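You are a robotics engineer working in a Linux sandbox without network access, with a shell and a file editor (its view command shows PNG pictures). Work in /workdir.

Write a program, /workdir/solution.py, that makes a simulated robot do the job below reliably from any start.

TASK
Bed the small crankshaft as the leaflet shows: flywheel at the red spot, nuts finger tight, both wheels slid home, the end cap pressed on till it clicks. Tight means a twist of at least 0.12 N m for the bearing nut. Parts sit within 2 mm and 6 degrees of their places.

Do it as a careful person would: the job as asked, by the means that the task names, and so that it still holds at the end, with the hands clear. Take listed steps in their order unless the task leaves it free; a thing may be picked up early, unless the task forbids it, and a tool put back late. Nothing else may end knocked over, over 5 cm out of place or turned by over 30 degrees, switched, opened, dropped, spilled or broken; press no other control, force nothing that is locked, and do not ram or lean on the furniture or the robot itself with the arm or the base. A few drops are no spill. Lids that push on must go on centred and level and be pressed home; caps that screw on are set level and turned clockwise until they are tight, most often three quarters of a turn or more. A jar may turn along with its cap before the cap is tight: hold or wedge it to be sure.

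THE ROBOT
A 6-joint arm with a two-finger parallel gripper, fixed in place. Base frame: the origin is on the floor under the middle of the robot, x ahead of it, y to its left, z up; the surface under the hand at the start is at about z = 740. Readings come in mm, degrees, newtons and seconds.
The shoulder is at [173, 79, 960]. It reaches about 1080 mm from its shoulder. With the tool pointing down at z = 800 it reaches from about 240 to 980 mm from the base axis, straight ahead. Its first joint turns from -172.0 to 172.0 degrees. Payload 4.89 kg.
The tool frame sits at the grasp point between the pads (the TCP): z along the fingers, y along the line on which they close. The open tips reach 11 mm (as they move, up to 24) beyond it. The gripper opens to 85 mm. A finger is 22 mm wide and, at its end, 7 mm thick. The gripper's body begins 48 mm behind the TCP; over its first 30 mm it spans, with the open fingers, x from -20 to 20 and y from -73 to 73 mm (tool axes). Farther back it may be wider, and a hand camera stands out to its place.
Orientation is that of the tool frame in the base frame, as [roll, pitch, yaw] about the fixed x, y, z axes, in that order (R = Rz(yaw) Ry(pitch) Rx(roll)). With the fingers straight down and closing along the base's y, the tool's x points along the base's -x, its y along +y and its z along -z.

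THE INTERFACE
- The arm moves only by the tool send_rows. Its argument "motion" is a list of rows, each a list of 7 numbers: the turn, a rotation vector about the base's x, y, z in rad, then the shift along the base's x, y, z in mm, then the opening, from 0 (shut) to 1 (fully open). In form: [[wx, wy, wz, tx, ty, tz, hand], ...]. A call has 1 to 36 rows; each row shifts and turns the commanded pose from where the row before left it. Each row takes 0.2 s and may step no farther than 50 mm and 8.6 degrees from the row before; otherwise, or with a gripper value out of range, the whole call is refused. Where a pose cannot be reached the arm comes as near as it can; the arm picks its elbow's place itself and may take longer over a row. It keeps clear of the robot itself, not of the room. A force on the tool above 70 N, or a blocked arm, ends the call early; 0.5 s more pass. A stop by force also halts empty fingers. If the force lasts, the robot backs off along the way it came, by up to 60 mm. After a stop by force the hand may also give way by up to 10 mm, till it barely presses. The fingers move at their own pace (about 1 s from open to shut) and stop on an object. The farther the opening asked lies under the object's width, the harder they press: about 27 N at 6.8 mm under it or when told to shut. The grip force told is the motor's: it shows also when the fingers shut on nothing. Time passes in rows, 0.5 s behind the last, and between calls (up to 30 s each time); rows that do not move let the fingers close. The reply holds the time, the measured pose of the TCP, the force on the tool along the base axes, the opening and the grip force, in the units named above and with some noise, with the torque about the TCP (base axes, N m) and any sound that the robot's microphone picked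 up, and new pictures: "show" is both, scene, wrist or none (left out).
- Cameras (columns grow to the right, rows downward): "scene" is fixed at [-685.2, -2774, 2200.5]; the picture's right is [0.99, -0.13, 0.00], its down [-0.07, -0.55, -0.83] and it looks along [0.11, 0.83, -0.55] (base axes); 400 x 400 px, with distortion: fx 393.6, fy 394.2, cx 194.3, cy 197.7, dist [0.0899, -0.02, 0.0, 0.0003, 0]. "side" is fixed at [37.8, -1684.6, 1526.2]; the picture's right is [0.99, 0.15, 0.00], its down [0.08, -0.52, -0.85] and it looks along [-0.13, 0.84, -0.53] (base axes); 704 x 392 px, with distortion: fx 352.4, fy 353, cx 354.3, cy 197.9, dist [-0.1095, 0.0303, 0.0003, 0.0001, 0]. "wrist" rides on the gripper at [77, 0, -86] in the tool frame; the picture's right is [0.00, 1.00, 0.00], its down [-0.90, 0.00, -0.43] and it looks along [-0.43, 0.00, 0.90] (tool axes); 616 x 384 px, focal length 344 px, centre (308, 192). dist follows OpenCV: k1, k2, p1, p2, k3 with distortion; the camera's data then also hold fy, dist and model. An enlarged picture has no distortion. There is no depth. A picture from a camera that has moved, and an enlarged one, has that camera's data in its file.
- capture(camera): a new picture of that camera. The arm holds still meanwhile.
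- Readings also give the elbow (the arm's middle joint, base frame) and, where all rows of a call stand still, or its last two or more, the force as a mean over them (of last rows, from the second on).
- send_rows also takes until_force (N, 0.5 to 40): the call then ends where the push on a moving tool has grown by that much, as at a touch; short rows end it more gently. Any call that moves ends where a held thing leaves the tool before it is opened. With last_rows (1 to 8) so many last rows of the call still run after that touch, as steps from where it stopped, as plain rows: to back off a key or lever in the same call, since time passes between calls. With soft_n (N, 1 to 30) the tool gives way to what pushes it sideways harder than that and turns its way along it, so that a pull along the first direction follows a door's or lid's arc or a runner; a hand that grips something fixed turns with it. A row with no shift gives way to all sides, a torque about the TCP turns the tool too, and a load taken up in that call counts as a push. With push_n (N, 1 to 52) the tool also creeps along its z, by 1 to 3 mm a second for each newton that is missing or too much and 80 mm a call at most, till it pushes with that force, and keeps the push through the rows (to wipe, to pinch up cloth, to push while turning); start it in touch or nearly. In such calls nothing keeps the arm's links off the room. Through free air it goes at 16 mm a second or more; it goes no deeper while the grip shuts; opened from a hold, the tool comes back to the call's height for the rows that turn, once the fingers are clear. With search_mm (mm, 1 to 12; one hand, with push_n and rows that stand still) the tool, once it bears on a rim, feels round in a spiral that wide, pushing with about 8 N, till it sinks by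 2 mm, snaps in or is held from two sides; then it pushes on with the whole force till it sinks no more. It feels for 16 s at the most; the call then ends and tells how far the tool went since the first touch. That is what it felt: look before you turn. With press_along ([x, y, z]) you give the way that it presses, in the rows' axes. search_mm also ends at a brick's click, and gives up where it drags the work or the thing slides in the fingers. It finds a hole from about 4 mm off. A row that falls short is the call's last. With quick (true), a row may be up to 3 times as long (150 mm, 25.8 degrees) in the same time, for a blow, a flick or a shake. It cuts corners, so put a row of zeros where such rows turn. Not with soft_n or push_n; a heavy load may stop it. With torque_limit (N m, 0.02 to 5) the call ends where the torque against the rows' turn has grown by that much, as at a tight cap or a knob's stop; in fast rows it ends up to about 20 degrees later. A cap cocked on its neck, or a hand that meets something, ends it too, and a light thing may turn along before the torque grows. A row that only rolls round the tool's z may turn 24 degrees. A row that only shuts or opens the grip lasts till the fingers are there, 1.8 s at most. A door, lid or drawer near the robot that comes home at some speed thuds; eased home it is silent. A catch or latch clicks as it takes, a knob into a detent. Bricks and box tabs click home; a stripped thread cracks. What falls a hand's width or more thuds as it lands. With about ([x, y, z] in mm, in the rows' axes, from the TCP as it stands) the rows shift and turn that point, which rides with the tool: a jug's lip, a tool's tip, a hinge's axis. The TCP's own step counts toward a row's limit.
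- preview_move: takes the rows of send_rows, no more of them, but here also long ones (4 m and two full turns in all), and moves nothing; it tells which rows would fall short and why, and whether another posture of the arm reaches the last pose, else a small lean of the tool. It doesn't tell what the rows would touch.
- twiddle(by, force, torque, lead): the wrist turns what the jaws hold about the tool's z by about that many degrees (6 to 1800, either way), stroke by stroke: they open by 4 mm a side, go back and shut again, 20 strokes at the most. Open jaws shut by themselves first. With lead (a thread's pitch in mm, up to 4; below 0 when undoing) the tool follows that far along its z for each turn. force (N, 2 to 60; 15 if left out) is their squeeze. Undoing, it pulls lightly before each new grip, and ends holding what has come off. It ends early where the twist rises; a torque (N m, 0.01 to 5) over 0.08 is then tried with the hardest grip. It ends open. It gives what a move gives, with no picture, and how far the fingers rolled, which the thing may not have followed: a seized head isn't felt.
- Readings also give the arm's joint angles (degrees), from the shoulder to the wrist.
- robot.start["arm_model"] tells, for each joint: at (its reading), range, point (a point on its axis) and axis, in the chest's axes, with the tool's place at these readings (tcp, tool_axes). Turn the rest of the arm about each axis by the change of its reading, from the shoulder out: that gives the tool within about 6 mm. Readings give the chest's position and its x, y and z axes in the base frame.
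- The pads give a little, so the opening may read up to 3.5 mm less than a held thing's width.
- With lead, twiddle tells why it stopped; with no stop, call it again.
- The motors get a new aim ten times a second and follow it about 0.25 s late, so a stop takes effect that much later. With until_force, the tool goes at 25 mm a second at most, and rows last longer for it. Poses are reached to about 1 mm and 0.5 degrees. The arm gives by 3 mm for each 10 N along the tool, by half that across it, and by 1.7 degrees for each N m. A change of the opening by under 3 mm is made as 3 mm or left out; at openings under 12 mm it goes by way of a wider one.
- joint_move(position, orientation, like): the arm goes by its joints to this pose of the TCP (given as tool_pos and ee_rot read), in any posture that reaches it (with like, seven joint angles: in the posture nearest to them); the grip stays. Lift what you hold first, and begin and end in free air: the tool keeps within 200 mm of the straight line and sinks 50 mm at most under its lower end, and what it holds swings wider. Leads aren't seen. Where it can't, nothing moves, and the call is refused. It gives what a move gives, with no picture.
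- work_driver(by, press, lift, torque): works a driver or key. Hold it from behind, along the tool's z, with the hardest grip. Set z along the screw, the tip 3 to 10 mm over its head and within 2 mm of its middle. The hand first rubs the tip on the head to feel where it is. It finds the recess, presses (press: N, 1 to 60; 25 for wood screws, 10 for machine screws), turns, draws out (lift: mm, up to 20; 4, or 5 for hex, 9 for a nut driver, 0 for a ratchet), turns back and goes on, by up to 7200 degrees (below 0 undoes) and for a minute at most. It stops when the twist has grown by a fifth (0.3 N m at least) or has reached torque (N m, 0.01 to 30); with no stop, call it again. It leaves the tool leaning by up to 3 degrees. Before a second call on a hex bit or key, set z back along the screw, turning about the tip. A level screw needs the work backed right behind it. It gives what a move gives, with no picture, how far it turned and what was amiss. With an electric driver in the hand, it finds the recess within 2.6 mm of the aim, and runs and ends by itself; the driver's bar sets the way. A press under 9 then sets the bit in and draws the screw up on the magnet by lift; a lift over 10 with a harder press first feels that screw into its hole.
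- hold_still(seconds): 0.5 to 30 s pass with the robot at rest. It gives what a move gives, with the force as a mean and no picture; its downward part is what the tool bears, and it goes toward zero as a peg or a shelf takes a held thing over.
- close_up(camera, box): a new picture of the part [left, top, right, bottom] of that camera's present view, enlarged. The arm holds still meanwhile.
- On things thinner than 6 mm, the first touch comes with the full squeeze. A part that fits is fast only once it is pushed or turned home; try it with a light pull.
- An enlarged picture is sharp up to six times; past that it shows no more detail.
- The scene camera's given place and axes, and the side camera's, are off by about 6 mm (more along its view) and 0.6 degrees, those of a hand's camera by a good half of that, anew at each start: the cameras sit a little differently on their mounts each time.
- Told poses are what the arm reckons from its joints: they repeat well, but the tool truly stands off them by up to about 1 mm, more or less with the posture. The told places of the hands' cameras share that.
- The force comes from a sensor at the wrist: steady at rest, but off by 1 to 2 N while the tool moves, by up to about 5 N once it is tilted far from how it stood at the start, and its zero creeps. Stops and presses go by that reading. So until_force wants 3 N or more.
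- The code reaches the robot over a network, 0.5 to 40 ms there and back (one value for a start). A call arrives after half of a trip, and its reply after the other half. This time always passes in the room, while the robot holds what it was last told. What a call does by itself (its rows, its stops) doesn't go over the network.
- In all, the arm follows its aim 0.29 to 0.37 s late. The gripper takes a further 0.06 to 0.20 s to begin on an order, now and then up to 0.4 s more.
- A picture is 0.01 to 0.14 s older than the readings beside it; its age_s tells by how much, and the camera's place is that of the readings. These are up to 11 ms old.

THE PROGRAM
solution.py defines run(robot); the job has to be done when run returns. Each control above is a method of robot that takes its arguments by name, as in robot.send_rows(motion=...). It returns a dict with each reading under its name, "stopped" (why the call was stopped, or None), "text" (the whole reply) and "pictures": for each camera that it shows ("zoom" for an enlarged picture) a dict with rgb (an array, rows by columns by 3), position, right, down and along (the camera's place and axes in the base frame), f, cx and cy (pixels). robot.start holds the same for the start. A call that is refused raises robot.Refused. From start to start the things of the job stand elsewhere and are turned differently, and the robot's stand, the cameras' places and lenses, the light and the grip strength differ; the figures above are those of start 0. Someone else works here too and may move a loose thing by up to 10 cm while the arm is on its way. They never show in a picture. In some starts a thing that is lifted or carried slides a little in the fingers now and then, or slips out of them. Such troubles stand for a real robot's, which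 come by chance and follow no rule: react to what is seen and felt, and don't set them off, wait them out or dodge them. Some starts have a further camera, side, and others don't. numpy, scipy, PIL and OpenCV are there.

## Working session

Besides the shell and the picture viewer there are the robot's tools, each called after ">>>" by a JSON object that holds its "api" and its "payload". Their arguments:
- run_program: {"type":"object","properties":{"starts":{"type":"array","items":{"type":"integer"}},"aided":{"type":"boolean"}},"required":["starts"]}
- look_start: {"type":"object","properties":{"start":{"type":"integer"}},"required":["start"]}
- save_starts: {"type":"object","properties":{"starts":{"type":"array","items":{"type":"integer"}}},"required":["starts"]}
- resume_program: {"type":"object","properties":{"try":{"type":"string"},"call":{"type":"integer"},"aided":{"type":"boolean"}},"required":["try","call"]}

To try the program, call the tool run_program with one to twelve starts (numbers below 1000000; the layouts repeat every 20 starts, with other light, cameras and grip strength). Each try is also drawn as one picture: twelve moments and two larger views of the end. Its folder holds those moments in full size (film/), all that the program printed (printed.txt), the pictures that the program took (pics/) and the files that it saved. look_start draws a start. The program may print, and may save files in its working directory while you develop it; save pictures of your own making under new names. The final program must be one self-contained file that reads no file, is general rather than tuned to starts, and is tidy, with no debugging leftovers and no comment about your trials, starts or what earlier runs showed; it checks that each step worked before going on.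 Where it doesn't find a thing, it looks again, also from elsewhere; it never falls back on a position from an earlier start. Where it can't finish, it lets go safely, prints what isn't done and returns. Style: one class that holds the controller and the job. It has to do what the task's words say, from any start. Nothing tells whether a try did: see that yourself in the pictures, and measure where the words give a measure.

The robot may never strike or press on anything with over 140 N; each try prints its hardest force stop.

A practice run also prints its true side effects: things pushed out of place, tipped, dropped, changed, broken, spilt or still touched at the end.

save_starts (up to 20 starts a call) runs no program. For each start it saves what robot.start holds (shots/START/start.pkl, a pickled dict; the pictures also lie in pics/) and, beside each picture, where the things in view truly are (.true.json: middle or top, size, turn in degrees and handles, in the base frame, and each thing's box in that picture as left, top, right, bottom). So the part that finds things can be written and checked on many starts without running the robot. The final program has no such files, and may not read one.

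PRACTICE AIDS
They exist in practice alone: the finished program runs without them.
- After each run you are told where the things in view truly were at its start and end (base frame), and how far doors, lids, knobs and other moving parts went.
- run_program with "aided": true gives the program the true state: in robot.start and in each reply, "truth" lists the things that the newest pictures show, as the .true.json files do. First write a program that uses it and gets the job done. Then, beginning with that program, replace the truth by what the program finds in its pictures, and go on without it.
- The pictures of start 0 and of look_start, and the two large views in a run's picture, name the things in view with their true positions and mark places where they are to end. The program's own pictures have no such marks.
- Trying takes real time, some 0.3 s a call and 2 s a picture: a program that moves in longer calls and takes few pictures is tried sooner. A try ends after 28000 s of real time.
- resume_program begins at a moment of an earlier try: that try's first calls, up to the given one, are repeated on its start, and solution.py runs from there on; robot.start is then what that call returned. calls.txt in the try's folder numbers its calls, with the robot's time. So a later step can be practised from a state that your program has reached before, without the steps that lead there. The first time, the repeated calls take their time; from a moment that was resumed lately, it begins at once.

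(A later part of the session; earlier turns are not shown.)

```bash
cd /workdir; cat src/b_arm.py src/c_map.py
```

```text
def camera_pose(shot):
    pose = frame(*shot['position'])
    pose[:3, :3] = Rotation.from_matrix(np.transpose([shot['right'], shot['down'], shot['along']])).as_matrix()
    return pose


# ---------------------------------------------------------------- the job

class CrankshaftFitter:
    """Finds the kit, keeps a model of what is on the table, and puts the parts together."""

    def __init__(self, robot):
        self.robot = robot
        self.reading = robot.start
        self.aim = self.tool()                   # the pose that the arm was last told
        self.opening = min(85.0, self.reading['width'])
        self.start_shot = robot.start['pictures']['wrist']
        self.told_mount = inv(self.aim) @ camera_pose(self.start_shot)
        self.mount = self.told_mount             # the camera's pose in the tool frame
        self.table = TABLE_Z
        self.table_tint = None
        self.base = None
        self.things = []
        self.free_spots = []
        self.first_views = []                    # pictures of the table before anything was taken
        self.first_parts = []                    # and the parts as they lay then
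        self.held = None
        self.astray = None                       # where to seek a part that is not where it was
        self.failed = []                         # tool poses at which a grip has failed
        self.heard = ''

    # ---- moving

    def tool(self):
        return frame(*self.reading['tool_pos'], *self.reading['ee_rot'][::-1])

    def send(self, rows, **options):
        """Runs the rows; gives the reason if they were cut short."""
        for first in range(0, len(rows), 36):
            self.reading = self.robot.send_rows(motion=rows[first:first + 36], **options)
            self.heard += str(self.reading.get('heard') or '')
            if self.reading['stopped']:
                break
        return self.reading['stopped']

    def move(self, goal, step=40.0, settle=0, **options):
        """Goes straight to a pose; tells whether nothing stopped the arm."""
        distance, angle = way_between(self.aim, goal, None)
        poses = [self.aim] + way_between(self.aim, goal, int(max(distance / step, angle / 8)) + 1) + [goal] * settle
        stopped = self.send([[*np.radians(turn_between(a, b)).tolist(), *(b - a)[:3, 3].tolist(), self.opening / 85]
                             for a, b in zip(poses, poses[1:])], **options)
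        short = norm((self.tool() - goal)[:3, 3]) > 12
        self.aim = self.tool() if stopped or short else goal
        self.mind_the_grip(poses[0])
        return not (stopped or short)

    def mind_the_grip(self, since):
        """Notes if the part in the hand has slipped out on the way from that pose."""
        if self.held and self.reading['width'] < self.held.width - 5:
            gone = (self.tool() - since)[:3, 3]
            self.lose(self.held, self.tool()[:3, 3] - gone * min(0.5, 60 / max(norm(gone), 1)))

    def lose(self, part, point):
        self.forget(part)
        self.held, self.astray = None, point

    def reach(self, goal, within=1.4, step=40.0):
        """Goes to a pose through free air, and takes up what the arm falls short of it."""
        arrived = self.move(goal, step, settle=2)
        for _ in range(2):
            askew = norm(turn_between(goal, self.tool())) > 1
            if arrived and (askew or norm((goal - self.tool())[:3, 3]) > within):
                self.aim = self.tool() if askew else placed(goal, self.tool()[:3, 3])
                arrived = self.move(goal, settle=2)
        return arrived

    def shift(self, by, **options):
        return self.move(moved(self.aim, by), **options)

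    def set_opening(self, opening):
        self.opening = float(np.clip(opening, 0, 85))
        self.send([[0.0] * 6 + [self.opening / 85]])

    def cloud(self, around, radius, skip=()):
        """Points on everything near a place, thinned out away from it."""
        points = np.vstack([np.zeros((0, 3))] + [
            carry(thing.pose, thing.shape.skin) for thing in self.things
            if thing is not self.held and not any(thing is other for other in skip)
            and norm((thing.pose[:3, 3] - around)[:2]) < radius + thing.shape.size])
        points = points[norm((points - around)[:, :2], axis=1) < radius]
        grain = np.array([1, 5, 12])[np.digitize(norm(points - around, axis=1), (55, 170))]
        return points[np.unique(np.c_[np.round(points / grain[:, None]), grain], axis=0, return_index=True)[1]]

    def room(self, tool, boxes, cloud):
        """The least gap between these boxes of the hand and the cloud or the table."""
        return min(lowest(tool, boxes) - self.table, arm_gap(tool, boxes, cloud, self.table))

    def bulk(self):
        """The boxes that the hand and what it holds take up."""
        if not self.held:
            return hand_boxes(self.opening)
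        return np.vstack([hand_boxes(self.held.width), box_round(self.held, self.held.in_hand)])

    def travel(self, goal):
        """Goes to a pose over the top of whatever is in the way."""
        middle, boxes = (self.aim + goal)[:3, 3] / 2, self.bulk()
        distance, angle = way_between(self.aim, goal, None)
        cloud = self.cloud(middle, distance / 2 + 350)
        wanted = min(18.0, self.room(self.aim, boxes, cloud) - 1, self.room(goal, boxes, cloud) - 1)
        for height in [None, *np.arange(min(self.aim[2, 3], goal[2, 3]), self.table + 420, 20)]:
            ends = [end if height is None else self.raised(end, height) for end in (self.aim, goal)]
            way = way_between(*ends, int(max(distance / 14, angle / 6)) + 1)
            if all(self.room(pose, boxes, cloud) > (wanted if distance < 40 else 18) for pose in way):
                break
        for pose in (*ends, goal):
            if max(way_between(self.aim, pose, None)) > 0.05:
                last = max(way_between(pose, goal, None)) <= 0.05
                if not (self.reach if last else self.move)(pose) and self.reading['stopped']:
                    self.shift(40 * Z)
                    return False
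        return norm((self.tool() - goal)[:3, 3]) < 5

    def raised(self, tool, height):
        """The pose lifted to that height, and drawn in if the arm would not reach it there."""
        tool = moved(tool, Z * max(0, height - tool[2, 3]))
        inward = -unit((tool[:3, 3] - SHOULDER) * (1, 1, 0))
        while height > 0 and posture(tool).spare < 4 and norm(tool[:2, 3]) > 600:
            tool = moved(tool, 4 * inward)
        return tool

    # ---- looking

    def view_of(self, shot):
        tool = placed(camera_pose(shot) @ inv(self.told_mount), self.tool()[:3, 3])
        return Bag(image=cv2.GaussianBlur(np.float32(shot['rgb']), (0, 0), 0.7), maps=None, tool=tool,
                   pose=tool @ self.mount, f=shot['f'], centre=np.array([shot['cx'], shot['cy']]),
                   hand=hand_things(tool, self.reading['width']))

    def picture(self, target=None, height=None):
        """A wrist picture; with a target, enlarged to show so many mm from top to bottom round it."""
        if target is None:
            return self.view_of(self.robot.capture(camera='wrist')['pictures']['wrist'])
        lens = self.start_shot
        size = np.array(lens['rgb'].shape[1::-1])
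        seen = carry(inv(self.tool() @ self.mount), target)
        span = size * np.clip(height * lens['f'] / seen[2] / size[1], 0.25, 1)
        corner = (lens['f'] * seen[:2] / seen[2] + (lens['cx'], lens['cy']) - span / 2).clip(0, size - span)
        box = np.rint(np.r_[corner, corner + span]).astype(int).tolist()
        return self.view_of(self.robot.close_up(camera='wrist', box=box)['pictures']['zoom'])

    def viewpoint(self, target, distance, yaw, slant, above=10.0):
        """The tool pose that sees the target at a slant from upright, so far above the picture's middle."""
        tool = frame(yaw=yaw, pitch=CAMERA_TILT - above - slant) @ DOWN
        eye = target + distance * frame(yaw=yaw, pitch=-slant)[:3, 2]
        return placed(tool, eye - tool[:3, :3] @ self.mount[:3, 3])

    def look_from(self, poses, target=None, height=None):
        """Takes a picture from the first of these poses that the arm can get to."""
        for pose in poses:
            if reachable(pose) and self.room(pose, self.bulk(), self.cloud(pose[:3, 3], 280)) > 15:
                if self.travel(pose):
                    return self.picture(target, height)
        return None

    # ---- finding the base

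    def green_patch(self, view):
        """The middle of the largest green patch, if that is large enough for the base."""
        labels, count = ndimage.label(ndimage.binary_opening(tints(view.image)[..., 2] > 0.11, iterations=2))
        if not count:
            return None
        rows, columns = np.nonzero(labels == np.bincount(labels.ravel())[1:].argmax() + 1)
        points = on_level(view, np.c_[columns, rows], self.table + 30)
        area = (norm(points - view.pose[:3, 3], axis=1) ** 2).sum() / view.f ** 2
        return np.median(points, axis=0) if area > 4000 and norm(points.mean(0)[:2]) < 1000 else None

    def find_base(self):
        self.move(self.raised(self.aim, self.table + 400))
        for bearing in (0, -35, 35, -70, 70, -105, 105):
            self.move(frame(yaw=bearing) @ frame(480, 0, self.table + 450) @ DOWN, settle=2)
            middle = self.green_patch(self.picture())
            for _ in range(2 if middle is not None else 0):
                view = self.look_from(self.viewpoint(middle, 390, heading(middle), slant) for slant in (10, 20, 0, 30))
                middle = view and self.green_patch(view)
                if middle is None:
                    break
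                base = self.base_in(view, middle)
                if base:
                    return base
        raise RuntimeError('the base was not found')

    def base_in(self, view, middle):
        poses = [frame(*middle[:2], self.table, yaw) for yaw in range(0, 180, 3)]
        pose = sweep([view], SHAPES['base'], poses, 28, 2)[0][1]
        ends = [pose, pose @ frame(yaw=180)]
        greenness = [pick_pixels(tints(view.image)[..., 2], project(view, carry(end, RED_SPOT))) for end in ends]
        base = Bag(kind='base', shape=SHAPES['base'], pose=ends[int(np.argmin(greenness))], fitted=False, stand=None)
        share = fit([view], base, (5, 5, 5, 0, 0, 3), reaches=(5, 4, 3, 2, 2))
        return base if share > 0.55 and min(greenness) < -0.15 else None

    def calibrate(self):
        """Fits the base's pose and the camera's mount together, from all round the base and from the pads."""
        yaw, target = heading(self.base.pose[:2, 0]), carry(self.base.pose, (0, 0, 60))
        yaw = heading(target) + wrap(yaw - heading(target), 180)
        self.set_opening(60)
        views = []
        for turn, slant, distance in ((0, 20, 300), (-90, 20, 250), (0, 45, 280), (90, 20, 250), (40, 0, 240)):
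            poses = (self.viewpoint(target, distance, yaw + turn * share, slant * share, 5)
                     for share in (1, 0.8, 0.6, 0.4))
            views.append(self.look_from(poses, target, 190))
        pads = self.picture(carry(self.tool(), (11, 0, 3)), 62)
        anchors = [(pads, Bag(shape=pad_shape(self.reading['width']), pose=pads.tool))]
        views = [view for view in views if view]
        share = fit(views, self.base, (10, 10, 10, 0, 0, 5), reaches=(8, 6, 4, 3, 2, 2, 1.5, 1.2, 1, 0.8, 0.6), anchors=anchors)
        self.mount = inv(pads.tool) @ pads.pose
        self.table = self.base.pose[2, 3]
        return share > 0.6

    def survey_views(self):
        """Pictures of the whole table round the base."""
        self.set_opening(85)
        yaw = heading(self.base.pose[:2, 0])
        yaw = heading(self.base.pose[:2, 3]) + wrap(yaw - heading(self.base.pose[:2, 3]), 180)
        views = []
        for row, x in enumerate((-210, 0, 210)):
            for y in (-280, 0, 280)[::1 - 2 * (row % 2)]:
                target = carry(placed(frame(yaw=yaw), self.base.pose[:3, 3]), (x, y, 0))
                views.append(self.look_from(self.viewpoint(target, 410 / np.cos(np.radians(slant)), yaw, slant)
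                                            for slant in (0, 8, -8, 16, -16, 24, -24, 32)))
        return [view for view in views if view]

    # ---- mapping the table

    def cover(self, views):
        """A grid on the table, where it shows something not yet known, and where it is bare."""
        xs, ys = np.meshgrid(np.arange(-380, 420, 2.0), np.arange(-560, 621, 2.0), indexing='ij')
        cells = carry(self.base.pose, np.stack([xs, ys, np.full(xs.shape, 9.5)], -1))
        seen, covered = np.zeros((2, *xs.shape))
        known = [thing for thing in self.things if thing is not self.held]
        for view in views:
            pixels = project(view, cells)
            shown = in_picture(view, pixels) & ~pick_pixels(silhouette(view, known + view.hand, 2.0), pixels)
            seen += shown
            covered += shown & pick_pixels(foreground(view, self.table_tint), pixels)
        return cells, covered > 0.6 * seen, covered < 0.4 * seen

    def patches(self, views):
        """The points of each patch of the table that is covered by something not yet known."""
        cells, covered, _ = self.cover(views)
        labels, count = ndimage.label(ndimage.binary_opening(covered, np.ones((2, 2))), np.ones((3, 3)))
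        sizes = np.bincount(labels.ravel(), minlength=count + 1)
        return [cells[labels == k] for k in range(1, count + 1) if sizes[k] >= 14]

    def add(self, kind, model, pose):
        """Enters a thing in the map. A part may be on a stand, and may have to be drawn off a certain way."""
        self.things.append(Bag(kind=kind, shape=model, pose=pose, fitted=False, stand=None, way_off=None))
        return self.things[-1]

    def forget(self, thing):
        self.things = [other for other in self.things if other is not thing]

    def add_pillar(self, kind, points, height):
        middle = np.r_[points.mean(0)[:2], self.table]
        return self.add(kind, pillar_shape(points - middle, height), frame(*middle))

    def map_fixtures(self, views):
        """Finds the leaflet, the room's edge, the rack, and the parts that wait on stands."""
        self.table_tint = np.median(np.vstack([tints(v.image)[:200:4, ::4, 1:].reshape(-1, 2) for v in views]), 0)
        self.map_leaflet(views)
        for patch in self.patches(views):
            if norm(np.ptp(patch, axis=0)) > 350 or norm(patch.mean(0) - self.base.pose[:3, 3]) > 520:
                for piece in np.unique(patch[:, :2] // 150, axis=0):
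                    self.add_pillar('surroundings', patch[(patch[:, :2] // 150 == piece).all(1)],
                                    330 if norm(np.ptp(patch, axis=0)) > 350 else 60)
        for kind in STANDS:
            self.map_stand(views, kind)
        pose = self.find_upright(views, SHAPES['rack'], 15.0)
        if pose is not None:
            self.add('rack', SHAPES['rack'], pose)
        cells, _, bare = self.cover(views)
        clear = ndimage.distance_transform_edt(np.pad(bare, 1))[1:-1, 1:-1] * 2 > 62
        self.free_spots = [np.r_[cell[:2], self.table] for cell in cells[::12, ::12][clear[::12, ::12]]]

    def map_stand(self, views, kind):
        """Finds the stand of this kind of part, with the part on it or else bare."""
        stand, height = STANDS[kind]
        pose = self.find_upright(views, joined(SHAPES[kind], stand), height)
        if pose is not None:
            part = self.add(kind, SHAPES[kind], pose)
            part.stand, part.way_off = self.add('stand', stand, pose), -pose[:3, :3] @ WAYS_ON.get(kind, -Z)
        elif (pose := self.find_upright(views, stand, height)) is not None:
            self.add('stand', stand, pose)

    def map_leaflet(self, views):
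        """Finds the leaflet by the straight edge that it turns to the base."""
        for patch in self.patches(views):
            if len(patch) > 5000 and min(cv2.minAreaRect(np.float32(patch[:, :2]))[1]) > 80:
                facing = heading(patch.mean(0) - self.base.pose[:3, 3])
                fronts = []
                for yaw in facing + np.arange(-45, 45, 0.5):
                    local = carry(frame(yaw=-yaw), patch)
                    front = np.percentile(local[:, 0], 0.3)
                    fronts.append(((local[:, 0] < front + 8).sum(), yaw, front, local[local[:, 0] < front + 16, 1]))
                _, yaw, front, along = max(fronts, key=lambda each: each[0])
                ends = np.percentile(along, (0.3, 99.7))
                if 300 < np.ptp(ends) < 500:
                    self.add('leaflet', leaflet_shape(np.ptp(ends) + 6),
                             frame(yaw=yaw) @ frame(front, ends.mean(), self.table))

    def find_upright(self, views, model, height):
        """The pose of something that stands square to the base with its origin at that height."""
        points = np.vstack([np.zeros((0, 3)), *self.patches(views)])
        tiles, counts = np.unique(np.round(points[:, :2] / 50), axis=0, return_counts=True)
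        for turn in (0, 180, 90, -90):
            guesses = []
            for x, y in 50 * tiles[counts > 15]:
                pose = frame(x, y, self.table + height, heading(self.base.pose[:2, 0]) + turn)
                near = sorted((view for view in views if in_picture(view, project(view, pose[:3, 3]), 25)),
                              key=lambda view: norm(view.pose[:3, 3] - pose[:3, 3]))[:3]
                guesses += [(*sweep(near, model, [pose], 27, 1.5)[0], near)] if near else []
            best = None
            for _, pose, near in sorted(guesses, key=lambda guess: -guess[0])[:4]:
                thing = Bag(shape=model, pose=pose)
                share = fit(near, thing, (3, 3, 0.3, 0, 0, 1), self.things)
                if share > 0.62 and (best is None or share > best[0]):
                    best = share, thing.pose
            if best:
                return best[1]
        return None
```

```bash
cd /workdir; cat src/d_parts.py src/e_plan.py
```

```text
    # ---- finding the loose parts

    def look_at(self, points, height, best_slant=20, earlier=()):
        """A near picture of these points, from where few of them are hidden and unlike the earlier views."""
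        target = points.mean(0)
        points = points[::len(points) // 60 + 1]
        near = [(inv(thing.pose), thing.shape.faces) for thing in self.things if thing is not self.held
                and 1 < norm(thing.pose[:3, 3] - target) < 150 + thing.shape.size]
        options = []
        for yaw, slant, distance in itertools.product(range(0, 360, 30), (20, 5, 35, 50), (200, 250, 320)):
            pose = self.viewpoint(target, distance, yaw + heading(self.base.pose[:2, 0]), slant)
            if reachable(pose):
                eye = carry(pose, self.mount[:3, 3])
                hidden = np.any([screened(carry(back, points), carry(back, eye), faces) for back, faces in near]
                                + [np.zeros(len(points), bool)], axis=0)
                alike = sum(max(0, unit(eye - target) @ unit(view.pose[:3, 3] - target) - 0.75) for view in earlier)
                options.append((8 * hidden.mean() + 16 * alike + abs(slant - best_slant) / 20 + distance / 100
                                + way_between(self.aim, pose, None)[1] / 200, pose))
        return self.look_from([pose for _, pose in sorted(options, key=lambda option: option[0])], target, height)

    def recognise(self, view, patch):
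        """The part that best explains the picture at this patch, if any does."""
        radius = np.clip(norm(np.ptp(patch, axis=0)) / 3.5, 9, 30)
        missing = [kind for kind in RESTS if kind not in STANDS and self.lacks(kind)]
        best, best_merit = None, 3
        for kind in missing:
            for turn, height, period in RESTS[kind]:
                yaws = np.arange(0, period or 1, min(8, 130 / SHAPES[kind].size))
                poses = [frame(*patch.mean(0)[:2], self.table + height, yaw) @ turn for yaw in yaws]
                for _, pose in sweep([view], SHAPES[kind], poses, radius, 1)[:3]:
                    part = Bag(kind=kind, shape=SHAPES[kind], pose=pose)
                    share = fit([view], part, (3, 3, 0.5, 0, 0, 6), self.things, (1.5, 1.2, 0.8, 0.8))
                    covered = pick_pixels(silhouette(view, [part], 1), project(view, patch)).mean()
                    worth = merit([view], part, self.things) * covered ** 3 if share > 0.55 else 0
                    if worth > best_merit:
                        best, best_merit = part, worth
        return best

    def map_parts(self, views):
        """Takes a near look at everything on the table that is not yet known."""
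        patches = self.patches(views)
        while patches:
            patches.sort(key=lambda patch: -norm(patch.mean(0) - self.aim[:3, 3]))
            patch = patches.pop()
            size = norm(np.ptp(patch, axis=0))
            wanted = size < 260 and any(self.lacks(kind) for kind in RESTS if kind not in STANDS)
            view = self.look_at(patch, np.clip(size + 45, 75, 170)) if wanted else None
            if view is None:
                self.add_pillar('unknown', patch, 40)
            for _ in range(4 if view else 0):
                rest = [each for each in self.patches([view]) if len(each) > 22
                        and norm(each[:, None, :] - patch[::len(patch) // 40 + 1], axis=2).min() < 5]
                if not rest:
                    break
                part = self.recognise(view, max(rest, key=len))
                if part:
                    self.add(part.kind, part.shape, part.pose)
                else:
                    self.add_pillar('unknown', max(rest, key=len), 30)

    def lacks(self, kind):
        return sum(thing.kind == kind for thing in self.things) < COUNTS[kind]

    def loose(self, kind):
        return [thing for thing in self.things if thing.kind == kind and not thing.fitted]

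    def find_again(self, step, point, quickly):
        """Looks for a part that was last known to be near the point, wherever and however it now lies."""
        kind = step.kind
        self.set_opening(85)
        if quickly and kind not in STANDS:
            self.look_round(point)
        if self.lacks(kind):
            self.search_table(kind, point)
        for first in [part for part in self.first_parts if part.kind == kind and kind in STANDS]:
            self.search_space(kind, carry(first.pose, first.shape.skin), 1)
        self.search_space(kind, carry(self.base.pose @ step.place, SHAPES[kind].skin), 4)

    def look_round(self, point):
        """Brings the map up to date round a place where something may have been moved or dropped."""
        point, views = np.r_[point[:2], self.table], []
        self.set_opening(85)
        for turn in (-50, 50):
            views.append(self.look_from(self.viewpoint(point, distance, heading(point) + turn * share, slant)
                                        for share in (1, 0.5) for distance in (380, 330) for slant in (15, 28, 0, -15)))
        self.remap([view for view in views if view])

    def remap(self, views):
        """Forgets the loose things that have gone from these pictures, and finds those that are new."""
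        loose = [thing for thing in self.things if thing.kind in (*TWINS, 'unknown')]
        for thing in [thing for thing in loose if not thing.fitted and not thing.stand]:
            seen = bare = 0
            for view in views:
                others = [other for other in self.things if other is not thing] + view.hand
                spot = silhouette(view, [thing]) & ~silhouette(view, others)
                seen, bare = seen + spot.sum(), bare + (spot & ~foreground(view, self.table_tint)).sum()
            if seen > 100 and (bare > 0.7 * seen or thing.kind == 'unknown'):
                self.forget(thing)
        self.map_parts(views)

    def novelties(self, pairs):
        """The points of each piece of space that is filled by something that the map lacks.

        pairs are the first views of the table, each with a new one from the same place.
        """
        grid = np.stack(np.meshgrid(*(np.arange(*span, 4.0) for span in ((-380, 420), (-560, 620), (3, 132))),
                                    indexing='ij'), -1)
        cells = carry(self.base.pose, grid)
        parts = [thing for thing in self.things if thing.kind in TWINS]
        fixtures = [thing for thing in self.things if thing.kind in ('base', 'stand', 'rack', 'leaflet')]
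        seen, filled = np.zeros((2, *grid.shape[:3]), np.int8)
        for old, view in pairs:
            was = silhouette(view, self.first_parts, 3)
            blind = was & silhouette(view, fixtures, 2) | silhouette(view, parts + view.hand, 2.5)
            new = foreground(view, self.table_tint) & (differences(old, view) | was) & ~blind
            new = ndimage.binary_dilation(ndimage.binary_opening(new, np.ones((2, 2))), iterations=2)
            pixels = project(view, cells)
            shown = in_picture(view, pixels) & pick_pixels(new | ~blind, pixels)
            shown &= carry(inv(view.pose), cells)[..., 2] < pick_pixels(depths(view, fixtures), pixels) + 2
            seen += shown
            filled += shown & pick_pixels(new, pixels)
        filled = (filled >= 2) & (filled > 0.75 * seen)
        labels, count = ndimage.label(ndimage.binary_dilation(filled), np.ones((3, 3, 3)))
        cells, labels = cells[filled], labels[filled]
        return [cells[labels == k] for k in np.nonzero(np.bincount(labels) >= 10)[0]]

    def search_table(self, kind, point):
        """Takes the first pictures of the table again, and looks into what has changed since."""
        self.things = [thing for thing in self.things if thing.kind != 'unknown']
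        pairs = [(old, view) for old in self.first_views if (view := self.look_from([old.tool]))]
        spaces = [space for space in self.novelties(pairs) if norm(np.ptp(space[:, :2], axis=0)) > 0.7 * SHAPES[kind].size]
        spaces.sort(key=lambda space: (norm((space.mean(0) - point)[:2]) + 60) / len(space))
        guards = [self.add_pillar('unknown', space, space[:, 2].max() - self.table) for space in spaces]
        for space in spaces[:5]:
            self.search_space(kind, space, 10)
        for guard in guards:
            self.forget(guard)
        self.remap([view for _, view in pairs])

    def search_space(self, kind, points, lots):
        """Looks from three sides for a missing part in the space that these points fill."""
        if not self.lacks(kind):
            return
        model, views = SHAPES[kind], []
        low = points[points[:, 2] < points[:, 2].min() + 2 * model.size]
        for slant in (15, 40, 40):
            view = self.look_at(low, max(70, 2.8 * model.size, norm(np.ptp(low, axis=0))), slant, views)
            views += [view] if view else []
        others = [thing for thing in self.things if thing.kind != 'unknown']
        for poses in itertools.islice(likely_poses(kind, points), lots if len(views) > 1 else 0):
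            part = coarse_to_fine(views, model, poses, others)
            if part.share > 0.6 and part.merit > 0.15 * support(views, part)[1]:
                self.add(kind, model, part.pose)
                return

    # ---- choosing a grip

    def ways_out(self, part, cloud):
        """The shifts that best take a part clear of the cloud, so that it can go straight up from there."""
        if part.way_off is not None:
            return [36 * part.way_off]
        cloud = cloud[norm((cloud - part.pose[:3, 3])[:, :2], axis=1) < part.shape.size + 70]
        ways, rubs = [HOVER * Z], []
        ways += [far * frame(yaw=heading(part.pose[:2, 1]) + yaw, pitch=-rise)[:3, 0]
                 for rise, far in ((50, 55), (5, 36), (5, 70)) for yaw in range(0, 360, 45)]
        for way in ways:
            path = [far * unit(way) for far in np.arange(3, norm(way), 4)] + [way + up * Z for up in range(0, 100, 6)]
            rubs.append(sum(max(0, overlap(part.shape, moved(part.pose, shift), cloud) - 1.5) for shift in path))
            if rubs == [0]:
                break
        return [way for way, rub in zip(ways, rubs) if rub < min(rubs) + 1][:6]

    def grips(self, part):
        """Ways to close on the part as it lies: cost, tool pose, width and the opening to come with."""
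        known = set()
        for grip, twin, side in itertools.product(GRIPS[part.kind], TWINS[part.kind], SIDES):
            across, spot = side * (part.pose @ twin)[:3, :3] @ grip.axis, carry(part.pose @ twin, grip.point)
            name = tuple(np.round(np.r_[across, spot, grip.depth, grip.width], 2))
            most_level = np.abs(part.pose[2, :3] @ np.array(TWINS[part.kind])[:, :3, :3] @ grip.axis).min()
            if abs(across[2]) > min(0.6, most_level + 0.13) or name in known:
                continue
            known.add(name)
            down = unit(across * across[2] - Z)
            upright, face = frame(*spot), carry(part.pose @ twin, grip.face)
            upright[:3, :3] = np.c_[np.cross(across, down), across, down]
            lever = abs((spot - part.pose[:3, 3]) @ upright[:3, 0])
            for lean in np.arange(-60, 61, 7.5):
                leaning = upright @ frame(pitch=lean) @ frame(z=grip.depth - tip_length(grip.width))
                lift = max(0, self.table + 1.5 - lowest(leaning, hand_boxes(grip.width)))
                if lift > 9 or not reachable(leaning):
                    continue
                blind = 0 if part.way_off is None else max(0, -leaning[:3, 0] @ part.way_off)
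                again = sum(norm(way_between(leaning, other, None)) < 12 for other in self.failed)
                for aside in (0, -4, 4, -8, 8):
                    tool = moved(leaning, lift * Z + aside * upright[:3, 0])
                    firmness = purchase(carry(inv(tool), face), grip.width)
                    effort = grip.cost + lever / 12 + strain(leaning) + 3 * blind + 1.5 * again + abs(aside) / 3
                    for margin, more in ((12, 0), (8, 1.2), (5, 3)) if firmness > 1.3 else ():
                        yield effort + more + max(0, 3 - firmness), tool, grip.width, min(grip.width + margin, 85)

    def least_gap(self, poses, opening, cloud):
        """How far, up to 4 mm, the hand stays clear of the cloud at these poses; 0 if it comes too near."""
        least, boxes = 4.0, hand_boxes(opening)
        for pose in poses:
            least = min(least, arm_gap(pose, boxes, cloud, self.table))
            if least < 0.8:
                return 0.0
        return least

    def gap_for(self, part, tool, width, opening, cloud, ways):
        """How far the hand stays clear as it comes to the part and goes off with it, and by which of the ways."""
        hover = tool @ frame(z=-HOVER)
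        way_in = [tool @ frame(z=-back) for back in (0, 8, 18, 35)] + [moved(hover, up * Z) for up in (0, 30, 60)]
        own = carry(part.pose, part.shape.skin)
        if not reachable(hover, 2) or any(box_distance(carry(inv(pose), own), hand_boxes(opening)) < 1 for pose in way_in):
            return 0.0, None
        coming = self.least_gap(way_in, opening, cloud)
        for way in ways if coming else ():
            way_out = [moved(tool, share * way) for share in (0, 0.15, 0.35, 0.65, 1)] + [moved(tool, way + 30 * Z)]
            going = reachable(way_out[-2], 2) and self.least_gap(way_out, width, cloud)
            if going:
                return min(coming, going), way
        return 0.0, None

    def berth(self, in_hand, width, goals, cloud, most_lean, way=-Z, entry=10.0, slack=0.0):
        """The best tool pose that brings a part so held to one of the goals, if there is one.

        A grip is chosen with no slack, so that there is some to give once the part is in the hand.
        """
        tools = [goal @ inv(in_hand) for goal in goals]
        tools = [tool for tool in tools if lean_of(tool) < most_lean + 10 * slack and reachable(tool, 8 - 6 * slack)
                 and reachable(moved(tool, -(entry + 12) * way), 2 - 2 * slack)]
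        for tool in sorted(tools, key=strain):
            poses = [(moved(tool, -far * way), width) for far in np.arange(0, entry + 13, 9)]
            poses += [(tool @ frame(z=-back), width + RELEASE) for back in (0, 10, 25, 45)]
            if all(self.room(pose, hand_boxes(each), cloud) > 0.7 - 2 * slack for pose, each in poses):
                return tool
        return None

    def berth_on_base(self, step, in_hand, width, base_pose, cloud, slack=0.0):
        """The tool pose at which a part so held is let go on the base."""
        goal = base_pose @ moved(step.place, -step.early * step.way)
        if step.kind == 'nut' and norm(in_hand[:2, 3]) > 1 + slack:
            return None
        return self.berth(in_hand, width, [goal @ twin for twin in step.twins], cloud, step.most_lean,
                          base_pose[:3, :3] @ step.way, step.entry - step.early, slack)

    def open_spots(self, part):
        """A few free spots, apart from each other, that are handy and have room round them; and what is near each."""
        tree, options = KDTree(self.cloud(self.base.pose[:3, 3], 900, [part])[:, :2]), []
        for spot in self.free_spots:
            gap = tree.query(spot[:2])[0]
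            if gap > 45 + part.shape.size:
                awkward = abs(norm((spot - SHOULDER)[:2]) - 480) - 2 * min(gap, 110 + part.shape.size)
                options.append((awkward + norm(spot - part.pose[:3, 3]) / 4, spot))
        spots = []
        for _, spot in sorted(options, key=lambda option: option[0]):
            if len(spots) < 5 and all(norm(spot - other) > 100 for other in spots):
                spots.append(spot)
        return [(spot, self.cloud(spot, 400, [part])) for spot in spots]

    def can_tip(self, step, part, pose):
        """Whether the part, if it lay so, could be gripped for the next quarter turn that it needs."""
        turns = quarter_turns(step, pose)
        rests = [rest[0] @ twin for rest in RESTS[part.kind] for twin in TWINS[part.kind]
                 if quarter_turns(step, rest[0]) < turns]
        ghost = Bag(kind=part.kind, shape=part.shape, pose=pose, way_off=None)
        cloud = self.cloud(pose[:3, 3], 400, [part])
        return not turns or any(
            min(lean_of(rest @ inv(pose) @ tool) for rest in rests) < 48
            and self.gap_for(ghost, tool, width, opening, cloud, [HOVER * Z])[0]
            for _, tool, width, opening in self.grips(ghost) if lean_of(tool) > 40 and opening > min(width + 10, 84))

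    def table_berths(self, step, part, turns, most_lean):
        """A function that finds a tool pose at which to put the part down so that it needs so many quarter turns."""
        rests = [(turn, height) for turn, height, _ in RESTS[part.kind] if quarter_turns(step, turn) == turns]
        spots, tippable = self.open_spots(part), {}

        def find(in_hand, width, slack=0.0):
            for (k, (turn, height)), fall in itertools.product(enumerate(rests), (0.5, 4) if turns else (0.5,)):
                twins = [twin for twin in TWINS[part.kind]
                         if lean_of(turn @ twin @ inv(in_hand)) < most_lean + 10 * slack]
                twins = sorted(twins, key=lambda twin: lean_of(turn @ twin @ inv(in_hand)))[:2]
                low = [lowest(frame(z=height + fall) @ turn @ twin @ inv(in_hand), hand_boxes(width)) for twin in twins]
                for spot, cloud in spots if max(low, default=-9) > 0.7 - 2 * slack else ():
                    tools = []
                    for yaw in range(0, 360, 45):
                        rest = frame(*spot + height * Z, yaw) @ turn
                        tool = self.berth(in_hand, width, [moved(rest, fall * Z) @ twin for twin in twins], cloud,
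                                          most_lean, slack=slack)
                        tools += [(strain(tool), (*spot, yaw, k), rest, tool)] if tool is not None else []
                    for _, name, rest, tool in sorted(tools, key=lambda each: each[0]):
                        if name not in tippable:
                            tippable[name] = self.can_tip(step, part, rest)
                        if tippable[name]:
                            return tool
            return None
        return find

    def choose_grip(self, part, berth_for):
        """The easiest grip on the part for which berth_for(in_hand, width) finds a pose to let it go at."""
        cloud, best, berths = self.cloud(part.pose[:3, 3], 400, [part]), None, {}
        ways = self.ways_out(part, cloud)
        for cost, tool, width, opening in sorted(self.grips(part), key=lambda option: option[0]):
            if best and cost >= best.cost:
                break
            in_hand, name = inv(tool) @ part.pose, tool.tobytes()
            gap, way = self.gap_for(part, tool, width, opening, cloud, ways) if berths.get(name, True) else (0, None)
            if gap and not (best and cost + 4 / gap - 1 >= best.cost):
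                berths[name] = name in berths or berth_for(in_hand, width) is not None
                if berths[name]:
                    best = Bag(part=part, cost=cost + 4 / gap - 1, in_hand=in_hand, width=width, opening=opening,
                               way_out=way)
        return best

    def plan(self, step):
        """A grip that brings a part to its place, or else to a free spot and nearer to its way up.

        With the second kind comes the function that finds the tool pose at that spot.
        Parts that have fallen on the base are taken first, as they may be in the way.
        """
        parts = self.loose(step.kind)
        cloud = self.cloud(carry(self.base.pose, step.place[:3, 3]), 400, parts)
        on_base = lambda in_hand, width: self.berth_on_base(step, in_hand, width, self.base.pose, cloud)
        ranks = [((np.abs(carry(inv(self.base.pose), part.pose[:3, 3])[:2]) > (55, 120)).any(),
                  quarter_turns(step, part.pose)) for part in parts]
        for rank in sorted(set(ranks)):
            group, turns = [part for part, own in zip(parts, ranks) if own == rank], rank[1]
            for fewer, most_lean in [(None, None)] * (turns < 2) + [(1, 48)] * (turns > 0) + [(0, 62), (1, 62)]:
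                options = []
                for part in group:
                    aside = None if fewer is None else self.table_berths(step, part, turns - fewer, most_lean)
                    grip = self.choose_grip(part, aside or on_base)
                    options += [(grip, aside)] if grip else []
                if options:
                    return min(options, key=lambda option: option[0].cost
                               + norm((option[0].part.pose - self.base.pose)[:3, 3]) / 1000)
        return None, None
```

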